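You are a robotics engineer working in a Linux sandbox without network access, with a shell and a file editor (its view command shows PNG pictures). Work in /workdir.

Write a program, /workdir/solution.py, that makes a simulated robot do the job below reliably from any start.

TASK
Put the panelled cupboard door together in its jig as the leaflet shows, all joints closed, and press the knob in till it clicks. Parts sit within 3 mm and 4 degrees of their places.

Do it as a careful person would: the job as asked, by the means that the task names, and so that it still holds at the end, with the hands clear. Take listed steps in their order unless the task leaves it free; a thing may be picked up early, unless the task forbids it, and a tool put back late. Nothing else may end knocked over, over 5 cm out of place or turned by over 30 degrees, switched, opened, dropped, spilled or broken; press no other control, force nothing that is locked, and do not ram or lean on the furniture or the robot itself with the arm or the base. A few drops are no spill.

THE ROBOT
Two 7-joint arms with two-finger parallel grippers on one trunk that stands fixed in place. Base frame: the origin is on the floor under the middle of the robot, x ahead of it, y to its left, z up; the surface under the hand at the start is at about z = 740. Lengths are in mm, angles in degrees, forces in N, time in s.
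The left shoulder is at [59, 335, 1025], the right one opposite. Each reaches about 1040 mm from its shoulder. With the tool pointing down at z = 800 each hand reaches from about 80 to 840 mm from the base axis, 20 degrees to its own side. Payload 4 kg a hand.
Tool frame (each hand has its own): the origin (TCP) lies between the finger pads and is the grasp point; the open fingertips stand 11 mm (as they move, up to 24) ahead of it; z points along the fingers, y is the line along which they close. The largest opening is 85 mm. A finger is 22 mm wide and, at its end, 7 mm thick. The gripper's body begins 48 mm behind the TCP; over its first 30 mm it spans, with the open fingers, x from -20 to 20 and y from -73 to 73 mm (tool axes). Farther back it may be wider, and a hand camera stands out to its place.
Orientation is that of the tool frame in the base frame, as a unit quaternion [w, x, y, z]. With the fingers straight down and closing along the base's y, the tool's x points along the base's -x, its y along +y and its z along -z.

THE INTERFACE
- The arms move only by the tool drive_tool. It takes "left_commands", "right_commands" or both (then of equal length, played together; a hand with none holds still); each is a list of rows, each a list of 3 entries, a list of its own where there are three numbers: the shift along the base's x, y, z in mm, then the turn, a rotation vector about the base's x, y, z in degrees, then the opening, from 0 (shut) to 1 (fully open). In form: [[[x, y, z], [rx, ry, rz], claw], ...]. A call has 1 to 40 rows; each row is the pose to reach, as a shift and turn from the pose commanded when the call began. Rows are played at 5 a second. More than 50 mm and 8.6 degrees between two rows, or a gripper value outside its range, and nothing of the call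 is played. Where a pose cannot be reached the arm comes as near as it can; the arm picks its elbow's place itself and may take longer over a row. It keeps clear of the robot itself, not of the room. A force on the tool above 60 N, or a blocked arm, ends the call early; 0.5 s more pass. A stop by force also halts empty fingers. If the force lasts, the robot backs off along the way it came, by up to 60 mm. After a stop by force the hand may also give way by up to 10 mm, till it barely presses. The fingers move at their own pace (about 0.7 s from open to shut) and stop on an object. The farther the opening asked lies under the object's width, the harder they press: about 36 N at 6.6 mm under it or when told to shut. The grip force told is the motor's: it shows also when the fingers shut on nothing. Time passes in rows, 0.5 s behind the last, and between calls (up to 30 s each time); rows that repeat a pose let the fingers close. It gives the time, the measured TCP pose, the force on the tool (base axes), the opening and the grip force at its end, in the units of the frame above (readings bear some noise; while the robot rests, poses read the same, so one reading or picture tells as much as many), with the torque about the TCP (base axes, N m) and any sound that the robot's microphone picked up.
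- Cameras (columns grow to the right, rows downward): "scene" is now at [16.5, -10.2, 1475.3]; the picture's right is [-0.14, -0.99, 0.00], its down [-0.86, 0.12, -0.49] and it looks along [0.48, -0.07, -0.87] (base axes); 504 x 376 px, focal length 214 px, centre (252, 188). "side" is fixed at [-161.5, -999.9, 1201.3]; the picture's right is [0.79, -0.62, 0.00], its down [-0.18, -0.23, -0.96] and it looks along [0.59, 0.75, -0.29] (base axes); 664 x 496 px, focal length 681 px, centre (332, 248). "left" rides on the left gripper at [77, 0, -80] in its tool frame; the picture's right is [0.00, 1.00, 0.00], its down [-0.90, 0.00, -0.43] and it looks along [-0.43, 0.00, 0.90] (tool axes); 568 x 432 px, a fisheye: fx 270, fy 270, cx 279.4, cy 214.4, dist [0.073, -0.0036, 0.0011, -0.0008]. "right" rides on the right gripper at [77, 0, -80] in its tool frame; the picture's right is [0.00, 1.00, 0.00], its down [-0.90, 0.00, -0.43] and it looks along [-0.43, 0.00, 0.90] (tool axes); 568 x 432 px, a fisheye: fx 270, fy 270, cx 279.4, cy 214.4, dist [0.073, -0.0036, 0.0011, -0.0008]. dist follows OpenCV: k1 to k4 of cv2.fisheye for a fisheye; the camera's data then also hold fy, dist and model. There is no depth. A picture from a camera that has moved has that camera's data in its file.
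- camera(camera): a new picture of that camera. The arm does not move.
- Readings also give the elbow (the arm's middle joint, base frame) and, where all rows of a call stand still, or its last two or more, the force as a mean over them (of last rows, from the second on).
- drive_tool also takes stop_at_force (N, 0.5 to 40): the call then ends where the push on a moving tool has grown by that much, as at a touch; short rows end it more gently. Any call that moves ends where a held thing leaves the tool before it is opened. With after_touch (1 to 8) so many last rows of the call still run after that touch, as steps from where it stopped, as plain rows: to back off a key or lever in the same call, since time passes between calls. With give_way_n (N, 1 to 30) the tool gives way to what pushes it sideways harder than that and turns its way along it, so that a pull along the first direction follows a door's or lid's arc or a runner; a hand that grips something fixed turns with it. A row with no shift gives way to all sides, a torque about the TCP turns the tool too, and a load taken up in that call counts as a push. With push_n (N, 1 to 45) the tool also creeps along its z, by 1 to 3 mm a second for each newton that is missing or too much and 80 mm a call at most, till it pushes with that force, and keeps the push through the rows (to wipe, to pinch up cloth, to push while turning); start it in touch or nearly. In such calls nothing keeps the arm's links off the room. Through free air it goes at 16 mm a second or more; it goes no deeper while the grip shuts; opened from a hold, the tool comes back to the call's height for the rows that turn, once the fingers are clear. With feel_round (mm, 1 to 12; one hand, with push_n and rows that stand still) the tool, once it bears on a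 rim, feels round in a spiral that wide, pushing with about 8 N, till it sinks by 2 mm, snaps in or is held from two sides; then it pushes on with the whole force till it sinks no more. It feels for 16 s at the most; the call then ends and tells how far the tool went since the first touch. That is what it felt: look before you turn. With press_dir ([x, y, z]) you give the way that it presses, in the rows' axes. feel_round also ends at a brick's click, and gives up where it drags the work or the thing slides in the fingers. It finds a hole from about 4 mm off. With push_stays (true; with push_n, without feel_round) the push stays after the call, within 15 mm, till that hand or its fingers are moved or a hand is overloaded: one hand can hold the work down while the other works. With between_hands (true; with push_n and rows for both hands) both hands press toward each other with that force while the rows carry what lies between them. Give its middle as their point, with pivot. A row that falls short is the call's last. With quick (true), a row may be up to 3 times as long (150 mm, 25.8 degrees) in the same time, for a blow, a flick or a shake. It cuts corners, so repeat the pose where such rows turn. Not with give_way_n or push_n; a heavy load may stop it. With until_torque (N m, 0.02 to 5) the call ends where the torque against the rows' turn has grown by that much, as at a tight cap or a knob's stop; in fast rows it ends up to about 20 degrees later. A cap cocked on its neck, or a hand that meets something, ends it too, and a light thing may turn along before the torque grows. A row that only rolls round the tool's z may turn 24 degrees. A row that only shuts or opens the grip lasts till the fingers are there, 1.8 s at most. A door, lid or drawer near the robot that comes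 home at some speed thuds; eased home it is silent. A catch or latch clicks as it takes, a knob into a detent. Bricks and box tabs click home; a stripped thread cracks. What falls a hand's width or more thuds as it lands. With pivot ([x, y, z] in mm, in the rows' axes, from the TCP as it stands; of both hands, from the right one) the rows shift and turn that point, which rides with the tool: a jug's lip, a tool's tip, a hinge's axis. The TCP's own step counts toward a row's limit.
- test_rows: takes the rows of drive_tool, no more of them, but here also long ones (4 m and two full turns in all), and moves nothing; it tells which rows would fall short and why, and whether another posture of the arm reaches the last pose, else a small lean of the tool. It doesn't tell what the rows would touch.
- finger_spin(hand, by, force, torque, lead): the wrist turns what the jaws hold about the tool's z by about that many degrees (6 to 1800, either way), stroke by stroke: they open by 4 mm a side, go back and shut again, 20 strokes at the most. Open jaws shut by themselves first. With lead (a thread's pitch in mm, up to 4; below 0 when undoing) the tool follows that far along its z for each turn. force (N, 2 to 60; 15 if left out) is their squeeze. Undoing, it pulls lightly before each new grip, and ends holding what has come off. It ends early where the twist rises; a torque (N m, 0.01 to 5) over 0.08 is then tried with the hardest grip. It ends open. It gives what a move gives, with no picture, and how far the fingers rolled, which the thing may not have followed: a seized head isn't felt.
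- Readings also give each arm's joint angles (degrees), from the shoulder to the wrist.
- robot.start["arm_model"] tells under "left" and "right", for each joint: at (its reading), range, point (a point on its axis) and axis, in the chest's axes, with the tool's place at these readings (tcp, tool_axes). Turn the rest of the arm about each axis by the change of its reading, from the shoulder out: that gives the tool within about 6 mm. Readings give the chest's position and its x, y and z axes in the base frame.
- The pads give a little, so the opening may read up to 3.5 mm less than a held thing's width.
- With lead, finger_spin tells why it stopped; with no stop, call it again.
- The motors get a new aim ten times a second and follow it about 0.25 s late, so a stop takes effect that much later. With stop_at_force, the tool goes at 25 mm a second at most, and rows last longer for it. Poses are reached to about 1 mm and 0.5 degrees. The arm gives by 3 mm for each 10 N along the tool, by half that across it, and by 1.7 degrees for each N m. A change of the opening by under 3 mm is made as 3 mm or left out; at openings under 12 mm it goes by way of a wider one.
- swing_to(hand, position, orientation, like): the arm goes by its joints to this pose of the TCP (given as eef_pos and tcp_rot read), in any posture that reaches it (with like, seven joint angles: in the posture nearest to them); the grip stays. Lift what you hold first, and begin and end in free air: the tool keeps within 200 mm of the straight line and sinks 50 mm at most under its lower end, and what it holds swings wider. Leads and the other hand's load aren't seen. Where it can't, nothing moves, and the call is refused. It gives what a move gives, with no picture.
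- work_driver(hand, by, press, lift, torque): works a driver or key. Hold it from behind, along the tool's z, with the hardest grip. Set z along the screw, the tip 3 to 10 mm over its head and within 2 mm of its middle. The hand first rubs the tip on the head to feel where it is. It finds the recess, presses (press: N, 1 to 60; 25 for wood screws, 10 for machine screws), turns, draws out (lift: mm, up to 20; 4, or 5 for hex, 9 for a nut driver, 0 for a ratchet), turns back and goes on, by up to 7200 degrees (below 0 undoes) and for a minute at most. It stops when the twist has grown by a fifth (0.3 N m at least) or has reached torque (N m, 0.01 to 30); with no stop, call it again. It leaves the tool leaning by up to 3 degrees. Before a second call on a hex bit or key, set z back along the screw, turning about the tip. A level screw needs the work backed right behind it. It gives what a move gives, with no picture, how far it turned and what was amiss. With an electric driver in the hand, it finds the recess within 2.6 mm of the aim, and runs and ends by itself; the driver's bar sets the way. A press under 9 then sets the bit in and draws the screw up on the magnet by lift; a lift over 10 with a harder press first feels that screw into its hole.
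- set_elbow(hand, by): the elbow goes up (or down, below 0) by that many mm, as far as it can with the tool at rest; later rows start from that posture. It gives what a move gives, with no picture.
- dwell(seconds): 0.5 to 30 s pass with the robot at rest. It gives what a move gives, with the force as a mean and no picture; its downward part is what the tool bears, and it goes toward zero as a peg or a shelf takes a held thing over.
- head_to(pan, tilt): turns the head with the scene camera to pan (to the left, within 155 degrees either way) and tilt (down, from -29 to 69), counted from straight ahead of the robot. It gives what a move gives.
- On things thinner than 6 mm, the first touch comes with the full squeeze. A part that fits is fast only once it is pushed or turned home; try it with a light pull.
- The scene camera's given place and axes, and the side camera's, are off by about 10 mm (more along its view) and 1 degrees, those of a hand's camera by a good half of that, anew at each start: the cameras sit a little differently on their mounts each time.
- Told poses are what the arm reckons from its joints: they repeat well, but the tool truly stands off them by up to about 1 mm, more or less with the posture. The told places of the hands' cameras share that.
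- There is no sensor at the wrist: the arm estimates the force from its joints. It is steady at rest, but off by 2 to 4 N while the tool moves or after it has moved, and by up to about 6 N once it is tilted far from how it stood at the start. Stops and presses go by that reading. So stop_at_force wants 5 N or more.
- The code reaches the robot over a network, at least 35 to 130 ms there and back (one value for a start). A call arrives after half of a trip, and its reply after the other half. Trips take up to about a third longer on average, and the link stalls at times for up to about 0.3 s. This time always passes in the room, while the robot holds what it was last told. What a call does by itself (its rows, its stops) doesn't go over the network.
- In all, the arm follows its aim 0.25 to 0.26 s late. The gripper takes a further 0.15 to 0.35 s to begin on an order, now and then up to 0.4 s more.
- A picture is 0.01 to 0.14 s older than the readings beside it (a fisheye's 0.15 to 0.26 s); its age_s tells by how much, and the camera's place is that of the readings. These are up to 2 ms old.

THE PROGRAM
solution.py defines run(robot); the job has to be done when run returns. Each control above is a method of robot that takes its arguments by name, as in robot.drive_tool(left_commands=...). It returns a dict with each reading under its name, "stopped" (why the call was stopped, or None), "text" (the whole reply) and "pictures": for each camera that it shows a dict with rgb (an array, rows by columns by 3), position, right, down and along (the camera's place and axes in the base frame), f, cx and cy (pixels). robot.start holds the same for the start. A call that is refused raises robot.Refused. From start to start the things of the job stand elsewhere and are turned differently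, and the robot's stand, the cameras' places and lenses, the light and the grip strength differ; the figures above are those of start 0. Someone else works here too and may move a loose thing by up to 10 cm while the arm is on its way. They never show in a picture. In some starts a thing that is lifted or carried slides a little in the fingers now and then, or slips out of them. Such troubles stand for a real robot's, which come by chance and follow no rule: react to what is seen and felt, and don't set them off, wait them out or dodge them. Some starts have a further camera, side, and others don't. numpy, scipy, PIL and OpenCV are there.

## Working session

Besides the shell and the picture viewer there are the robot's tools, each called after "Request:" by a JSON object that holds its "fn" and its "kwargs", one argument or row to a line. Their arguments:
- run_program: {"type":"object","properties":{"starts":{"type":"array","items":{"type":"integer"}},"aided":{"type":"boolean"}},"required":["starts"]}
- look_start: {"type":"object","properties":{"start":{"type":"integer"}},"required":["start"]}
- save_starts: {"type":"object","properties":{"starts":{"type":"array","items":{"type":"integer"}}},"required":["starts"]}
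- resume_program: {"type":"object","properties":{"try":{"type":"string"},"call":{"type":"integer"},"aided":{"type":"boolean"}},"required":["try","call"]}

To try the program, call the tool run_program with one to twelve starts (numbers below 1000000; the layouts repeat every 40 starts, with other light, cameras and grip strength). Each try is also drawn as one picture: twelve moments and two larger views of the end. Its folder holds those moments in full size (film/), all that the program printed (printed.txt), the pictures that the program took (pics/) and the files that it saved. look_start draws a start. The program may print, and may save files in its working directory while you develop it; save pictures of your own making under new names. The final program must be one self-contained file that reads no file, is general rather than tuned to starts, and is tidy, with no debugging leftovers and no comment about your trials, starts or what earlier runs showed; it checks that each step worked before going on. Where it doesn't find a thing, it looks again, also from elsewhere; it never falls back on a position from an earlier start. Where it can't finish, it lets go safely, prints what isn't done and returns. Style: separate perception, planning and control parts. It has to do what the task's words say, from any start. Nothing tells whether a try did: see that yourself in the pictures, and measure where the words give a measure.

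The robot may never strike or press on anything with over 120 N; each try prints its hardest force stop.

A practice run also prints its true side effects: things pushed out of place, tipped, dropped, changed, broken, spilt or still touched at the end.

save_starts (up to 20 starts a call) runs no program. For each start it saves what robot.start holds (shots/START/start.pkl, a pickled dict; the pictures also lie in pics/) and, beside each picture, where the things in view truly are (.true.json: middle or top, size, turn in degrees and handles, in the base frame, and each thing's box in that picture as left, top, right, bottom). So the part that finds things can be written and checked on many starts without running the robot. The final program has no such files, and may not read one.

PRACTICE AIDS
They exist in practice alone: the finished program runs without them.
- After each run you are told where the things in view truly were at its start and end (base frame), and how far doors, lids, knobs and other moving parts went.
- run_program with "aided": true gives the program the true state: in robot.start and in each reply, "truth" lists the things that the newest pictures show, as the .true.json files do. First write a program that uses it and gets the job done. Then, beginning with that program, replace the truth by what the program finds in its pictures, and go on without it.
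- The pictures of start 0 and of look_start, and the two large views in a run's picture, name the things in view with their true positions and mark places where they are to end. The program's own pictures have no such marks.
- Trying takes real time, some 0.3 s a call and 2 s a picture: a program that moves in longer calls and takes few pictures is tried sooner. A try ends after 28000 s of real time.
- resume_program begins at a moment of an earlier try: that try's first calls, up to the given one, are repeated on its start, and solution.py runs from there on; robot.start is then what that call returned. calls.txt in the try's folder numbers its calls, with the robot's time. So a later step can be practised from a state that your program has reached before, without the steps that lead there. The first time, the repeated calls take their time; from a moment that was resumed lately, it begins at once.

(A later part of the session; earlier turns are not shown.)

```bash
cd /workdir; cat src/p1_geometry.py
```

```text
"""Assemble the panelled cupboard door in its jig and press the knob in.

Sections: geometry and models, perception, planning, control, the job.
Lengths are in mm, angles in degrees, forces in N.  Poses are 4 x 4 matrices.
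"""
import itertools
from contextlib import suppress
from functools import lru_cache

import cv2
import numpy as np
from scipy import ndimage
from scipy.spatial import ConvexHull
from scipy.spatial.transform import Rotation

# =============================================================================
# Geometry and models
# =============================================================================

X, Y, Z = np.eye(3)


class Trouble(Exception):
    """A step did not work out."""


def unit(v):
    v = np.asarray(v, float)
    return v / (np.linalg.norm(v, axis=-1, keepdims=True) + 1e-12)


def pose(rotation, position=(0, 0, 0)):
    T = np.eye(4)
    T[:3, :3], T[:3, 3] = rotation, position
    return T


def frame(x, z, position=(0, 0, 0)):
    """The pose with this z axis whose x axis comes nearest to the given one."""
    z = unit(z)
    y = unit(np.cross(z, x))
    return pose(np.column_stack([np.cross(y, z), y, z]), position)


def shift(vector):
    return pose(np.eye(3), vector)


def twist(six):
    return pose(Rotation.from_rotvec(np.array(six[3:], float), degrees=True).as_matrix(), six[:3])


def turn(axis, angle):
    return twist(np.r_[0, 0, 0, unit(axis) * angle])


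def inv(T):
    return pose(T[:3, :3].T, -T[:3, :3].T @ T[:3, 3])


def apply(T, points):
    return np.asarray(points, float) @ T[:3, :3].T + T[:3, 3]


def about(point, T):
    """The rotation T carried out about a point."""
    return shift(point) @ T @ shift(-np.asarray(point))


def step_between(A, B):
    """Shift and rotation vector (base axes) that take pose A to pose B."""
    return B[:3, 3] - A[:3, 3], Rotation.from_matrix(B[:3, :3] @ A[:3, :3].T).as_rotvec(degrees=True)


def distance(A, B):
    """How far two poses are apart, as (mm, degrees)."""
    return tuple(float(np.linalg.norm(v)) for v in step_between(A, B))


def between(A, B, shares):
    """Poses along the straight way from A to B."""
    move, spin = step_between(A, B)
    shares = np.asarray(shares, float)[:, None]
    poses = np.tile(np.eye(4), (len(shares), 1, 1))
    poses[:, :3, :3] = Rotation.from_rotvec(shares * spin, degrees=True).as_matrix() @ A[:3, :3]
    poses[:, :3, 3] = A[:3, 3] + shares * move
    return poses


def along_path(path, step, angle):
    """The poses of a path, at most so far apart, without its first."""
    pieces = []
    for A, B in zip(path, path[1:]):
        length, swing = distance(A, B)
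        count = max(1, int(np.ceil(max(length / step, swing / angle))))
        pieces.append(between(A, B, np.arange(1, count + 1) / count))
    return np.concatenate(pieces)


class Solid:
    """A convex piece of a thing."""

    def __init__(self, vertices, material="wood"):
        self.vertices, self.material = np.asarray(vertices, float), material
        self.hull = ConvexHull(self.vertices)
        self.planes = np.unique(self.hull.equations.round(6), axis=0)

    def edges(self):
        """Each edge as its two ends and the normals of its two faces."""
        normals = self.hull.equations[:, :3]
        for i, (corners, neighbours) in enumerate(zip(self.hull.simplices, self.hull.neighbors)):
            for k, j in enumerate(neighbours):
                if j > i and normals[i] @ normals[j] < 0.9999:
                    yield (*self.vertices[np.delete(corners, k)], normals[i], normals[j])

    def holds(self, points):
        return (points @ self.planes[:, :3].T + self.planes[:, 3]).max(1) < 0

    def hides(self, points, eye, margin=0.0):
        """Which of the points lie behind this solid as seen from the eye."""
        here = points @ self.planes[:, :3].T + self.planes[:, 3] - margin
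        there = self.planes[:, :3] @ eye + self.planes[:, 3] - margin
        share = here / (here - there + 1e-9)
        enters = np.where(here > 0, np.where(there > 0, 2, share), 0).max(1)
        leaves = np.where((there > 0) & (here <= 0), share, 1).min(1)
        return enters < leaves


def block(xs, ys, zs, chamfer=0.0, material="wood"):
    corners = np.array(list(itertools.product(xs, ys, zs)), float)
    inward = np.sign(corners.mean(0) - corners) * chamfer
    return Solid(np.concatenate([corners + inward * (1 - axis) for axis in (X, Y, Z)]), material)


def turned(profile):
    """A solid of revolution about x, from (x, radius) pairs."""
    angles = np.radians(np.arange(0, 360, 15))
    return Solid([(x, r * np.cos(a), r * np.sin(a)) for x, r in profile for a in angles])


def span(half, middle=0.0):
    return middle - half, middle + half


class Shape:
    """Solids for seeing a thing, and boxes (low corner, high corner) for keeping clear of it."""

    def __init__(self, solids, boxes=None, spacing=4.0, rings=(), has_edges=True):
        self.solids = solids
        if boxes is None:
            boxes = [(s.vertices.min(0), s.vertices.max(0)) for s in solids]
        self.boxes = np.array(boxes, float)
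        self.radius = max(np.linalg.norm(s.vertices, axis=1).max() for s in solids)
        self.skin = np.concatenate([box_skin(low, high, 9.0) for low, high in self.boxes])
        if has_edges:
            rows = [self.sample(solid, spacing) for solid in solids] + list(rings)
            self.points, self.tangents, self.left, self.right = np.concatenate(rows).transpose(1, 0, 2)
            bend = (self.left * self.right).sum(1)
            self.creases = (bend < 0.3) | (bend > 0.99999)

    def sample(self, solid, spacing):
        """Points on the outer edges of a solid, with their tangents and face normals."""
        rows = []
        for a, b, left, right in solid.edges():
            length = np.linalg.norm(b - a)
            count = max(1, round(length / spacing)) if length > 1.5 else 0
            rows += [(a + (b - a) * (k + 0.5) / count, unit(b - a), left, right) for k in range(count)]
        rows = np.array(rows)
        point, left, right = rows[:, 0], rows[:, 2], rows[:, 3]
        keep = np.ones(len(rows), bool)
        for other in self.solids:
            if other is not solid and other.material == solid.material:
                for probe in (unit(left - right), unit(right - left), left, right):
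                    keep &= ~other.holds(point + 0.3 * probe - 0.02 * (left + right))
        return rows[keep]


def box_skin(low, high, spacing):
    """Points that cover the surface of a box."""
    axes = [np.linspace(a, b, int(np.ceil((b - a) / spacing)) + 1) for a, b in zip(low, high)]
    points = np.stack(np.meshgrid(*axes), -1).reshape(-1, 3)
    return points[(np.isclose(points, low) | np.isclose(points, high)).any(1)]


def ring(centre, radius, up):
    """Edge samples round the mouth of a hole that is bored along z."""
    angles = np.radians(np.arange(0, 360, 18))
    return np.array([(np.add(centre, radius * np.array([np.cos(a), np.sin(a), 0])),
                      (-np.sin(a), np.cos(a), 0), up, up) for a in angles], float)


class Body:
    """A thing of some shape at some pose, and the tool poses at which taking it has failed."""

    def __init__(self, kind, T, shape=None):
        self.kind, self.T = kind, T
        self.shape, self.setbacks = shape or SHAPES[kind], []

    @property
    def position(self):
        return self.T[:3, 3]

    def at(self, T):
        return Body(self.kind, T, self.shape)


# Stiles and rails have x along their length, y across it toward the groove, z through their
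# thickness.  A panel has x across, y upward.  The knob has x from its head toward its pin.
WIDTH, THICKNESS = 36.0, 20.0
STILE_LENGTH, RAIL_LENGTH, RAIL_PITCH = 300.0, 110.0, 132.0
GROOVE_WIDTH, GROOVE_DEPTH = 7.6, 6.0
TENON_LENGTH, TENON_WIDTH, TENON_THICKNESS = 18.0, 23.7, 6.4
PANEL_WIDTH, PANEL_HEIGHT, PANEL_EDGE = 106.0, 121.0, 6.0
FIELD_WIDTH, FIELD_HEIGHT, FIELD_THICKNESS = 72.0, 89.0, 14.0
HOLE_PLACE, HOLE_RADIUS = np.array([66.0, -3.0, THICKNESS / 2]), 3.7
HEAD_RADIUS, HEAD_BACK, COLLAR, PIN_TIP = 14.4, -10.5, 19.7, 31.5
PLATE, JIG_TOP = 11.4, 37.2
RACK_FLOOR, RACK_TOP, RACK_PITCH = 8.0, 21.8, 70.0
EASED = 0.15  # the bars' arrises are eased, so that their outlines look this much smaller


def grooved_bar(length, grooves):
    xs, edge, face = span(length / 2 - EASED), WIDTH / 2 - EASED, THICKNESS / 2 - EASED
    core = (-edge + GROOVE_DEPTH * (grooves > 1), edge - GROOVE_DEPTH * (grooves > 0))
    return [block(xs, span(edge), (GROOVE_WIDTH / 2, face)),
            block(xs, span(edge), (-face, -GROOVE_WIDTH / 2)),
            block(xs, core, span(GROOVE_WIDTH / 2))]


def stile_shape(grooves, drilled=False):
    half = np.array([STILE_LENGTH, WIDTH, THICKNESS]) / 2
    return Shape(grooved_bar(STILE_LENGTH, grooves), [(-half, half)], 5.0,
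                 [ring(HOLE_PLACE, HOLE_RADIUS, Z)] * drilled)


def rail_shape(grooves):
    half = np.array([RAIL_LENGTH, WIDTH, THICKNESS]) / 2
    tenons = np.array([half[0] + TENON_LENGTH - EASED, TENON_WIDTH / 2, TENON_THICKNESS / 2])
    ends = [block(xs, span(tenons[1]), span(tenons[2]), 0.8)
            for xs in ((half[0] - 1.5, tenons[0]), (-tenons[0], 1.5 - half[0]))]
    return Shape(grooved_bar(RAIL_LENGTH, grooves) + ends, [(-half, half), (-tenons, tenons)], 3.0)


def panel_shape():
    """A panel's edges are rounded: only its outline is sharp, and that looks a little small."""
    tongue, field = np.array([[PANEL_WIDTH, PANEL_HEIGHT, PANEL_EDGE], [FIELD_WIDTH, FIELD_HEIGHT, FIELD_THICKNESS]]) / 2
    shape = Shape([block(*map(span, tongue - (1.2, 1.1, 0))), block(*map(span, field - (1.5, 1.5, 0)), 2.6)],
                  [(-tongue, tongue), (-field, field)])
    shape.creases[:] = False
    return shape


def knob_shape():
    return Shape([turned([(HEAD_BACK, 5.5), (-7.9, 12), (0, HEAD_RADIUS), (3.9, 13.1), (8.9, 7)]),
                  turned([(7.9, 7), (13.8, 7)]), turned([(13.8, 7), (17.9, 9.3), (COLLAR, 9.3)]),
                  turned([(COLLAR - 1, 3.7), (PIN_TIP - 1.5, 3.7), (PIN_TIP, 2.4)])], spacing=2.0)


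def jig_shape():
    """The jig has its origin on the bench, under the middle of the door, and y along the door."""
    solids, zs = [block(span(44.8), span(171.8), (0, PLATE - 1.2), 0.0, "steel")], (PLATE - 1.4, JIG_TOP)
    for end in (-1, 1):
        solids.append(block(span(10.4), span(8.6, 159.5 * end), zs, 3.3))
        solids += [block(span(11.65, 22.25 * side), span(39.05, 129.15 * end), zs, 3.3) for side in (-1, 1)]
    return Shape(solids)


def rack_shape():
    slot = RACK_PITCH / 2
    parts = [span(55), span(slot - 3.55), (slot + 3.55, 55), (-55, -slot - 3.55)]
    heights = [(0, RACK_FLOOR)] + [(RACK_FLOOR, RACK_TOP)] * 3
    return Shape([block(xs, span(60), zs) for xs, zs in zip(parts, heights)])


def shelf_shape():
    """The shelf behind the jig, from the foot of its front edge, with room for the leaflet that leans on it."""
    solids = [block((0, 210), span(250), (62, 78))] + [block((10.4, 190), span(8.6, y), (0, 62)) for y in (-230, 230)]
    leaflet = [((x, -212, low), (210, 212, high)) for x, low, high in ((22, 78, 160), (73, 160, 250), (129, 250, 350))]
    return Shape(solids, [(s.vertices.min(0), s.vertices.max(0)) for s in solids] + leaflet, 10.0)


def obstacle(kind, T, xs, ys, zs):
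    return Body(kind, T, Shape([block(xs, ys, zs)], has_edges=False))


def make_shapes():
    return {"stile": stile_shape(0), "plain stile": stile_shape(1), "drilled stile": stile_shape(1, True),
            "rail": rail_shape(0), "end rail": rail_shape(1), "middle rail": rail_shape(2),
            "panel": panel_shape(), "knob": knob_shape(), "jig": jig_shape(), "rack": rack_shape(),
            "shelf": shelf_shape()}


SHAPES = make_shapes()
BENCH = 740.0
BRINK = 277.0  # how far the bench's front edge lies before the middle of the jig


class Scene:
    """What stands where: the jig, things that are not to be touched, loose parts, and the door so far."""

    def __init__(self):
        self.jig = self.rack = None
        self.furniture, self.clutter, self.loose, self.door = [], [], [], {}
        self.bench = obstacle("bench", shift(Z * BENCH), (0, 1400), span(1400), (-200, 0))

    def standing(self):
        return [body for body in (self.jig, self.rack) if body] + self.furniture + list(self.door.values())

    def things(self, without=None):
        return self.standing() + [body for body in self.loose if body is not without]

    def obstacles(self, without=None):
        return [self.bench] + self.clutter + self.things(without)


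FULL_GAP = 85.0
CAMERA = frame(Y, (-0.43, 0, 0.90), (77, 0, -80))
DOWN = frame(-X, -Z)


def fingertip(gap):
    """How far the fingertips stand ahead of the TCP: the linkage moves them out as it shuts."""
    return np.sqrt(57.5 ** 2 - (gap / 2 - 5.5) ** 2) - 33.0


def finger_boxes(gap):
    tip, inner, boxes = fingertip(gap), gap / 2, []
    for half_x, (y0, y1), (z0, z1) in (
            (11, (inner, inner + 7.5), (tip - 7, tip)),
            (11, (inner, inner + 11), (tip - 20, tip - 7)),
            (11, (inner, inner + 14), (tip - 39, tip - 20)),
            (17, (inner, inner + 33), (tip - 60, tip - 39)),
            (20, (min(inner, 14), 58 + gap * 0.18), (-108, tip - 60))):
        boxes += [((-half_x, y0, z0), (half_x, y1, z1)), ((-half_x, -y1, z0), (half_x, -y0, z1))]
    return boxes


PALM_BOXES = [((-32, -38, -100), (32, 38, -70)), ((-38, -38, -200), (38, 38, -100)),
              ((-60, -22, -130), (-30, 22, -80)), ((30, -46, -195), (84, 46, -125))]
LENS_BOX = ((38, -24, -130), (108, 24, -74))


@lru_cache(maxsize=None)
def hand_shape(gap, own_view=False):
    """The gripper in its tool frame; a hand's own camera does not see its housing."""
    boxes = finger_boxes(gap) + PALM_BOXES[:3]
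    if not own_view:
        boxes += [PALM_BOXES[3], LENS_BOX, ((-44, -44, -350), (44, 44, -200))]
    return Shape([block(*zip(low, high)) for low, high in boxes], has_edges=False)
```

```bash
cd /workdir; sed -n 1,430p src/p3_planning.py
```

```text
# =============================================================================
# Planning
# =============================================================================

# ---- What an arm reaches -----------------------------------------------------

LEFT, RIGHT = 1, -1
SHOULDER = np.array([60.0, 335.0, 1025.0])
UPPER_ARM, FOREARM, WRIST_TO_TCP = 420.8, 314.4, 309.4
REACH = 731.0
JOINT_LIMITS = np.array([168, 120, 168, 141, 168, 113, 168])
BENT_WRIST = 14.0  # a swing cannot end with the wrist straighter than this
SWIVELS, BENDS = np.array(list(itertools.product(range(-40, 81, 15), (1, -1))), float).T


def shoulder(side):
    return SHOULDER * (1, side, 1)


def wrists(poses):
    return poses[..., :3, 3] - WRIST_TO_TCP * poses[..., :3, 2]


def signed_angle(a, b, axis):
    return np.degrees(np.arctan2((np.cross(a, b) * axis).sum(-1), (a * b).sum(-1)))


def postures(side, poses):
    """Joint angles for each pose, swivel of the elbow and bend of the wrist, and how far each wrist is out."""
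    mirror = np.array([1.0, side, 1.0])
    along, across = (poses[:, None, :3, 2] * mirror), -side * poses[:, None, :3, 1] * mirror
    wrist = (wrists(poses) * mirror - SHOULDER)[:, None]
    reach, line = np.linalg.norm(wrist, axis=-1, keepdims=True), unit(wrist)
    foot = (UPPER_ARM ** 2 - FOREARM ** 2 + reach ** 2) / (2 * reach)
    up, angles = unit(Z - line[..., 2:] * line), np.radians(SWIVELS)[:, None]
    elbow = foot * line + np.sqrt(np.maximum(UPPER_ARM ** 2 - foot ** 2, 1)) * (
        np.cos(angles) * up + np.sin(angles) * np.cross(up, line))
    upper, fore = unit(elbow), unit(wrist - elbow)
    second, fourth = unit(np.cross(Z, upper)), unit(np.cross(upper, fore))
    sixth = unit(np.cross(fore, along)) * BENDS[:, None]
    joints = [(Y, second, -Z), (Z, upper, second), (second, fourth, upper), (upper, fore, fourth),
              (fourth, sixth, fore), (fore, along, sixth), (sixth, across, along)]
    return np.stack([signed_angle(*joint) for joint in joints], -1), reach[:, 0, 0]


def excess(value, start, scale):
    return (np.maximum(value - start, 0) / scale) ** 2


def strains(side, poses):
    """How awkward each pose is in each posture; infinite where it is out of reach."""
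    joints, reach = postures(side, poses)
    q = np.abs(joints)
    cost = (excess(reach, 690, 45)[:, None] + excess(q[..., 3], 125, 15) + excess(q[..., 5], 95, 20)
            + excess(q[..., [0, 2, 4]], 125, 40).sum(-1) + 0.6 * excess(-q[..., 5], -25, 20)
            + excess(q[..., 6], 145, 30) + 0.5 * ((SWIVELS - 20) / 50) ** 2)
    wrist = wrists(poses)
    cost += (excess(-wrist[:, 0], -260, 45) * (side * wrist[:, 1] < 330) + excess(-side * wrist[:, 1], 0, 160))[:, None]
    return np.where((reach > REACH)[:, None] | (q > JOINT_LIMITS).any(-1), np.inf, cost), joints


def strain(side, poses):
    poses = np.asarray(poses)
    return strains(side, poses.reshape(-1, 4, 4))[0].min(1).reshape(poses.shape[:-2])


def wrist_flips(a, b):
    return a[..., 5] * b[..., 5] < 0


def best_postures(side, poses, now, laden=False, later=None):
    """Postures at the first pose from which the further ones are easily reached, the best first.

    A laden wrist is loath to bend the other way, now or when it carries its load to a later pose.
    """
    cost, joints = strains(side, np.asarray(poses))
    wraps = (np.abs(np.diff(joints, axis=0)) > 150).any((0, 2))
    first = joints[0]
    cost = cost.max(0) + 5 * wraps + np.linalg.norm(first - now, axis=1) / (200 if laden else 400)
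    cost += 4 * laden * wrist_flips(first, now) + np.where(np.abs(first[:, 5]) < BENT_WRIST, np.inf, 0)
    if later is not None:
        effort, ends = strains(side, later[None])
        onward = effort + np.linalg.norm(ends - first[:, None], axis=-1) / 200 + 4 * wrist_flips(ends, first[:, None])
        cost += np.minimum(onward.min(1), 20)
    return [first[k] for k in np.argsort(cost) if np.isfinite(cost[k])]


class Chain:
    """An arm's joint axes, as the robot tells them at the start."""

    def __init__(self, model, chest, tool):
        self.at, self.tool = np.array(model["at"], float), tool
        self.points = apply(chest, model["point"])
        self.axes = unit(np.array(model["axis"]) @ chest[:3, :3].T)

    def forward(self, joints):
        """The tool's poses and the elbow's places for rows of joint angles."""
        T = np.tile(np.eye(4), (len(joints), 1, 1))
        for k, (point, axis) in enumerate(zip(self.points, self.axes)):
            if k == 3:
                elbows = T[:, :3, :3] @ point + T[:, :3, 3]
            step = np.tile(np.eye(4), (len(joints), 1, 1))
            step[:, :3, :3] = Rotation.from_rotvec(np.outer(joints[:, k] - self.at[k], axis), degrees=True).as_matrix()
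            step[:, :3, 3] = point - step[:, :3, :3] @ point
            T = T @ step
        return T @ self.tool, elbows


# ---- What a hand would meet --------------------------------------------------

class Boxes:
    """The boxes of some bodies, as arrays."""

    def __init__(self, bodies):
        bodies = list(bodies)
        corners = [body.shape.boxes for body in bodies]
        self.centres = np.concatenate([apply(body.T, c.mean(1)) for body, c in zip(bodies, corners)])
        self.axes = np.concatenate([np.tile(body.T[:3, :3], (len(c), 1, 1)) for body, c in zip(bodies, corners)])
        self.halves = np.concatenate([(c[:, 1] - c[:, 0]) / 2 for c in corners])


def clearance(poses, carried, fixed, cap=25.0):
    """For each pose, the least gap (up to the cap) between the boxes it carries and the fixed ones."""
    poses = np.asarray(poses).reshape(-1, 4, 4)
    centres = np.einsum("pij,mj->pmi", poses[:, :3, :3], carried.centres) + poses[:, None, :3, 3]
    offsets = np.einsum("pmfi,fij->pmfj", centres[:, :, None] - fixed.centres, fixed.axes)
    rough = np.linalg.norm(np.maximum(np.abs(offsets) - fixed.halves, 0), axis=-1)
    p, m, f = np.nonzero(rough < cap + np.linalg.norm(carried.halves, axis=1)[:, None])
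    own = (fixed.axes[f].transpose(0, 2, 1) @ poses[p, :3, :3] @ carried.axes[m]).transpose(0, 2, 1)
    other = np.broadcast_to(np.eye(3), own.shape)
    crossed = np.cross(own[:, :, None], other[:, None]).reshape(-1, 9, 3)
    axes = unit(np.concatenate([own, other, crossed], 1))
    gaps = (np.abs(np.einsum("nai,ni->na", axes, offsets[p, m, f]))
            - np.einsum("nai,ni->na", np.abs(axes), fixed.halves[f])
            - np.einsum("nak,nk->na", np.abs(axes @ own.transpose(0, 2, 1)), carried.halves[m]))
    gaps[np.linalg.norm(axes, axis=-1) < 0.9] = -np.inf
    least = np.full(len(poses), cap)
    np.minimum.at(least, p, gaps.max(1))
    return least


@lru_cache(maxsize=None)
def hand_boxes(gap):
    return Boxes([Body("hand", np.eye(4), hand_shape(round(gap)))])


def part_boxes(part, T=np.eye(4)):
    return Boxes([part.at(T)])


def sweep(T, way, step=12.0):
    """The poses on a straight move from T by this vector, ends included."""
    count = int(np.linalg.norm(way) / step) + 2
    return between(T, shift(way) @ T, np.linspace(0, 1, count))


# ---- Ways through free air ---------------------------------------------------

FREE_AIR = 32.0
LEVERS = np.array([11.0, 12.0, 8.0, 9.0, 5.0, 6.0, 2.5])  # about how far a degree of each joint moves a load
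TRUNK = [obstacle("robot", np.eye(4), (-200, 140), span(130), (0, 1560)),
         obstacle("robot", np.eye(4), (-200, 125), span(400), (0, 1060))]


def home(side):
    return shift((400, 480 * side, 1050)) @ turn(Z, 45 * side) @ DOWN


def within_reach(side, T):
    """The pose, drawn in toward the shoulder on the level if it is too far."""
    arm = wrists(T) - shoulder(side)
    allowed = np.sqrt(max((REACH - 2) ** 2 - arm[2] ** 2, 100 ** 2))
    return shift(-arm * (1, 1, 0) * max(1 - allowed / np.linalg.norm(arm[:2]), 0)) @ T


def way_out(side, T, carried, fixed):
    """The end of a short, clear, straight move from T into free air; T itself if it is there already."""
    room = clearance(T, carried, fixed, FREE_AIR)[0]
    best = (room, T)
    for length, direction in itertools.product((25, 50, 80, 120), (Z, -T[:3, 2], -X, unit(Z - X), unit(Z + side * Y))):
        if best[0] >= FREE_AIR:
            break
        poses = sweep(T, direction * length, 8)
        rooms = clearance(poses, carried, fixed, FREE_AIR)
        if rooms.min() > min(room - 1.5, 12) and rooms[-1] > best[0] + 2 and np.isfinite(strain(side, poses[-1])):
            best = (rooms[-1], poses[-1])
    return best[1]


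class Airway:
    """Finds ways in joint space for one arm and what it carries."""

    def __init__(self, chain, carried, fixed, laden, random):
        self.chain, self.carried, self.fixed, self.laden, self.random = chain, carried, fixed, laden, random
        self.girth = 52.0

    def forearm_room(self, tools, elbows):
        wrist = wrists(tools)
        forearm = (wrist + np.linspace(0, 1, 5)[:, None, None] * (elbows - wrist)).reshape(-1, 3)
        offsets = np.einsum("pfi,fij->pfj", forearm[:, None] - self.fixed.centres, self.fixed.axes)
        return np.linalg.norm(np.maximum(np.abs(offsets) - self.fixed.halves, 0), axis=-1).min(1).reshape(5, -1).min(0)

    def clear(self, joints, margin):
        """Which postures leave the forearm free, and the hand as much room as margin(tool poses) asks."""
        tools, elbows = self.chain.forward(joints)
        return (self.forearm_room(tools, elbows) > self.girth) & (clearance(tools, self.carried, self.fixed, 20) >= margin(tools))

    def legs(self, a, b):
        """The postures from a to b; a laden wrist bends over to its other side with the other joints at rest."""
        if not (self.laden and wrist_flips(a, b)):
            return [a, b]
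        crossing = np.tile(a + (b - a) * a[5] / (a[5] - b[5]), (2, 1))
        crossing[:, 5] = (BENT_WRIST + 1) * np.sign([a[5], b[5]])
        return [a, *crossing, b]

    def find(self, start, goal, brink, rounds):
        """Postures to pass, start and goal among them, or None.  With a brink, the tool keeps low and behind it."""
        ends = self.chain.forward(np.array([start, goal]))[0]
        room = clearance(ends, self.carried, self.fixed)
        self.girth = min(self.girth, self.forearm_room(*self.chain.forward(start[None]))[0] - 3)

        def margin(tools):
            places = tools[:, :3, 3]
            away = np.linalg.norm(places[:, None] - ends[:, :3, 3], axis=-1)
            wanted = np.minimum((np.maximum(room - 4, np.minimum(room - 1, 2)) + 0.12 * away).min(1), 20)
            if brink is not None:
                wanted[places[:, 0] < min(brink, ends[:, 0, 3].min() - 12)] = np.inf
                wanted[places[:, 2] > max(BENCH + 280, ends[:, 2, 3].max() + 50)] = np.inf
            return wanted

        def joined(a, b):
            legs = self.legs(a, b)
            joints = np.concatenate([np.linspace(p, q, int(np.abs(q - p) @ LEVERS / 16) + 2) for p, q in zip(legs, legs[1:])])
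            return self.clear(joints[::5], margin).all() and self.clear(joints, margin).all()

        stops = [] if joined(start, goal) else self.detour(start, goal, joined, margin, rounds)
        if stops is None:
            return None
        stops = [start, *stops, goal]
        return [start] + [q for a, b in zip(stops, stops[1:]) for q in self.legs(a, b)[1:]]

    def scattered(self, centres, margin):
        """Clear postures about the given ones at which a swing may end."""
        scatter = self.random.normal(size=centres.shape) * (25, 20, 15, 25, 20, 25, 15)
        stops = centres + scatter * self.random.uniform(0.15, 1.3, (len(centres), 1))
        stops = stops[(np.abs(stops) < JOINT_LIMITS).all(1) & (stops[:, 3] > 15) & (np.abs(stops[:, 5]) > BENT_WRIST)]
        return stops[self.clear(stops, margin)] if len(stops) else stops

    def detour(self, start, goal, joined, margin, rounds):
        """Postures by way of which start and goal are joined, or None: one if that will do, else trees grow from both."""
        stops = self.scattered(np.linspace(start, goal, 1000), lambda tools: np.maximum(margin(tools), 20))
        lengths = np.linalg.norm((stops - start) * LEVERS, axis=1) + np.linalg.norm((goal - stops) * LEVERS, axis=1)
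        lengths += 2000 * self.laden * (wrist_flips(stops, start) & wrist_flips(stops, goal))
        trees = [[start]], [[goal]]
        for stop in stops[np.argsort(lengths)[:90]]:
            links = [joined(end, stop) for end in (start, goal)]
            if all(links):
                return [stop]
            for tree in itertools.compress(trees, links):
                tree.append(tree[0] + [stop])

        def gap(a, b):
            return np.linalg.norm((a - b) * LEVERS)

        for _ in range(rounds):
            small, large = sorted(trees, key=len)
            branch = small[self.random.integers(len(small))]
            for stop in self.scattered(np.tile(branch[-1], (12, 1)), margin)[:3]:
                if joined(branch[-1], stop):
                    small.append(branch + [stop])
                    for other in sorted(large, key=lambda other: gap(other[-1], stop))[:2]:
                        if joined(stop, other[-1]):
                            way = small[-1] + other[::-1]
                            return shortened(way if small is trees[0] else way[::-1], joined)[1:-1]
        return None

    def bulges(self, a, b):
        """Whether the tool strays too far from a straight line for one swing between these postures."""
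        places = self.chain.forward(np.linspace(a, b, 13))[0][:, :3, 3]
        bulge = np.linalg.norm(places - np.linspace(places[0], places[-1], 13), axis=1).max()
        return bulge > 120 or places[:, 2].min() < places[[0, -1], 2].min() - 25


def shortened(way, joined):
    """The way without the stops that it can do without."""
    if len(way) < 3:
        return way
    farthest = next((k for k in range(len(way) - 1, 1, -1) if joined(way[0], way[k])), 1)
    return way[:1] + shortened(way[farthest:], joined)


def halfway(a, b):
    """A posture about midway between two, at which a swing may end."""
    return max((a + share * (b - a) for share in (0.5, 0.4, 0.6, 0.3, 0.7)), key=lambda q: min(abs(q[5]), BENT_WRIST))


# ---- Where to look from ------------------------------------------------------

def sphere_points(count):
    k = np.arange(count) + 0.5
    z, angle = 1 - 2 * k / count, k * np.pi * (3 - np.sqrt(5))
    return np.column_stack([np.sqrt(1 - z * z) * np.cos(angle), np.sqrt(1 - z * z) * np.sin(angle), z])


SIGHT_LINES = sphere_points(400)
AIM = inv(CAMERA @ turn(X, 9))


def bearing(azimuth, elevation):
    """The direction toward an eye; at azimuth 0 it is on the robot's side, at 90 on the left."""
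    a, e = np.radians([azimuth, elevation])
    return np.array([-np.cos(a) * np.cos(e), np.sin(a) * np.cos(e), np.sin(e)])


def survey_poses(side):
    """Tool poses from which a hand's camera looks down on its half of the bench."""
    stations = (((380, 370, 1110), 0), ((620, 330, 1080), -5), ((600, 60, 1075), -12), ((370, 90, 1110), 0))
    return [shift(np.multiply(eye, (1, side, 1))) @ turn(Y, tilt) @ turn(Z, 25 * side) @ DOWN @ shift(-CAMERA[:3, 3])
            for eye, tilt in stations]


def calibration_poses(side, jig):
    """Tool poses that show the jig from several sides, with the camera rolled differently in each."""
    poses = []
    for azimuth, elevation, yaw in ((0, 58, 25), (55, 48, 65), (25, 38, 95), (5, 58, 125), (0, 82, 175)):
        line = bearing(azimuth * side, elevation)
        poses.append(frame(turn(Z, yaw * side)[:3, 1], -line, jig.position + 30 * Z + 250 * line) @ AIM)
    return poses


def viewpoints(side, now, points, toward, away, bodies, fixed, cone=40):
    """Tool poses whose camera sees the points from about this direction and distance, with their costs."""
    points = np.atleast_2d(points)
    focus = points.mean(0)
    lines = np.concatenate([[unit(toward)], SIGHT_LINES])
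    angles = np.degrees(np.arccos(np.clip(lines @ unit(toward), -1, 1)))
    rolls = np.array([turn(Z, angle) for angle in range(0, 360, 20)])
    poses, costs = [], []
    for line, angle in zip(lines[angles < cone], angles[angles < cone]):
        blocked = np.any([hidden(points, focus + line * away, body, 0.0) for body in bodies], 0).mean()
        for stretch in (1.0, 1.35):
            poses.append(frame(X + 0.01 * Y, -line, focus + line * away * stretch) @ rolls @ AIM)
            costs += [(angle / 22) ** 2 + 7 * blocked + 3 * (stretch - 1)] * len(rolls)
    poses = np.concatenate(poses)
    swing = Rotation.from_matrix(poses[:, :3, :3] @ now[:3, :3].T).magnitude()
    costs = np.array(costs) + 0.7 * strain(side, poses) + 0.25 * swing
    order = np.argsort(costs)[:np.isfinite(costs).sum()]
    found = []
    for first in range(0, len(order), 120):
        batch = order[first:first + 120]
        for k in batch[clearance(poses[batch], hand_boxes(FULL_GAP), fixed) > 18]:
            if all(distance(poses[k], T)[1] > 25 for _, T in found):
                found.append((costs[k], poses[k]))
        if len(found) >= 5:
            break
    return found[:5]


# ---- Grips -------------------------------------------------------------------

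class Grip:
    """A place of the tool in a part's frame, the width it shuts on, and how little it is liked.

    A rough grip does not hold the part truly enough for a joint; it serves to lay it elsewhere.
    """

    def __init__(self, T, width, cost, rough=False):
        self.T, self.width, self.cost, self.rough = T, width, cost, rough


HALF_TURNS = [np.eye(4), turn(X, 180), turn(Y, 180), turn(Z, 180)]
KNOB_ROLLS = [turn(X, angle) for angle in range(0, 360, 20)]
SYMMETRIES = {"plain stile": HALF_TURNS[::2], "drilled stile": HALF_TURNS[:1], "end rail": HALF_TURNS[::2],
              "middle rail": HALF_TURNS, "panel": HALF_TURNS, "knob": KNOB_ROLLS}


def pinch(tip, approach, closing, tilt, width):
    """The tool with its fingertips at a point, tilted from the approach about the line they close along."""
    along = turn(closing, tilt)[:3, :3] @ approach
    return frame(np.cross(closing, along), along, np.asarray(tip) - fingertip(width) * along)


def bar_grips(places, tilts, liked_tilt):
    """Grips across a bar's thickness from an edge, and across its width from a face, also leaning sideways."""
    for (place, cost), tilt in itertools.product(places, tilts):
        corner, slope = 11 * abs(np.sin(np.radians(tilt))), np.tan(np.radians(tilt))
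        cost += 0.5 * ((abs(tilt) - liked_tilt) / 45) ** 2 + excess(abs(tilt), 45, 15)
        depth = WIDTH / 2 - 4 - corner
        yield Grip(pinch((place - slope * depth, -depth, 0), -Y, -Z, tilt, THICKNESS), THICKNESS, cost)
        depth = THICKNESS / 2 - 2.5 - corner
        for lean in (0, -8, 8, -15, 15):
            width, tip = WIDTH + abs(lean) / 7, (place - slope * depth, 0, 0.45 * abs(lean) - depth)
            T = about(tip, turn(X, lean)) @ pinch(tip, -Z, Y, tilt, width)
            yield Grip(T, width, cost + abs(lean) / 5, lean != 0)


def panel_grips():
    """Grips on the faces from the upper edge or a side, and across the raised field from one face."""
    for place, tilt in itertools.product((0, -12, 12, -22, 22), range(-48, 49, 12)):
        T = pinch((place, PANEL_HEIGHT / 2 - 42, 0), -Y, Z, tilt, FIELD_THICKNESS)
        yield Grip(T, FIELD_THICKNESS, 0.5 * (tilt / 45) ** 2 + abs(place) / 60)
    for place, tilt in itertools.product((0, 28), (0, -24, 24)):
        T = pinch((PANEL_WIDTH / 2 - 40, place, 0), -X, Z, tilt, FIELD_THICKNESS)
        yield Grip(T, FIELD_THICKNESS, 1 + 0.5 * (tilt / 45) ** 2)
    for place, tilt in itertools.product((0, 20), (0, -20, 20)):
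        tip = (0, place, PANEL_EDGE / 2 + 11 * abs(np.sin(np.radians(tilt))))
        yield Grip(pinch(tip, -Z, X, tilt, FIELD_WIDTH), FIELD_WIDTH, 4 + place / 20 + abs(tilt) / 5)


def knob_grips():
    """Grips across the head, and from end to end."""
    for angle, (depth, aside, cost) in itertools.product(range(0, 181, 15), ((8, 0, 0), (4.5, 0, 1.5), (4.5, -6, 2), (4.5, 6, 2))):
        T = pinch(depth * turn(Y, angle)[:3, 0], X, Y, angle, 2 * HEAD_RADIUS) @ shift(aside * X)
        yield Grip(T, 2 * HEAD_RADIUS, cost + 0.5 * ((angle - 40) / 60) ** 2, depth < 8 or angle > 50)
    length = PIN_TIP - HEAD_BACK
    for droop, tilt in itertools.product((0, 12), (0, -20, 20)):
        tip = (0, 0, 11 * abs(np.sin(np.radians(tilt))) - 7.5)
        T = shift(X * (HEAD_BACK + length / 2)) @ turn(Y, -droop) @ pinch(tip, -Z, X, tilt, length)
        yield Grip(T, length, 3 + abs(tilt) / 20, True)


@lru_cache(maxsize=None)
def grips_of(kind):
    if kind == "knob":
        basic, copies = knob_grips(), KNOB_ROLLS[:1]
    elif kind == "panel":
        basic, copies = panel_grips(), HALF_TURNS
    elif kind.endswith("stile"):
```

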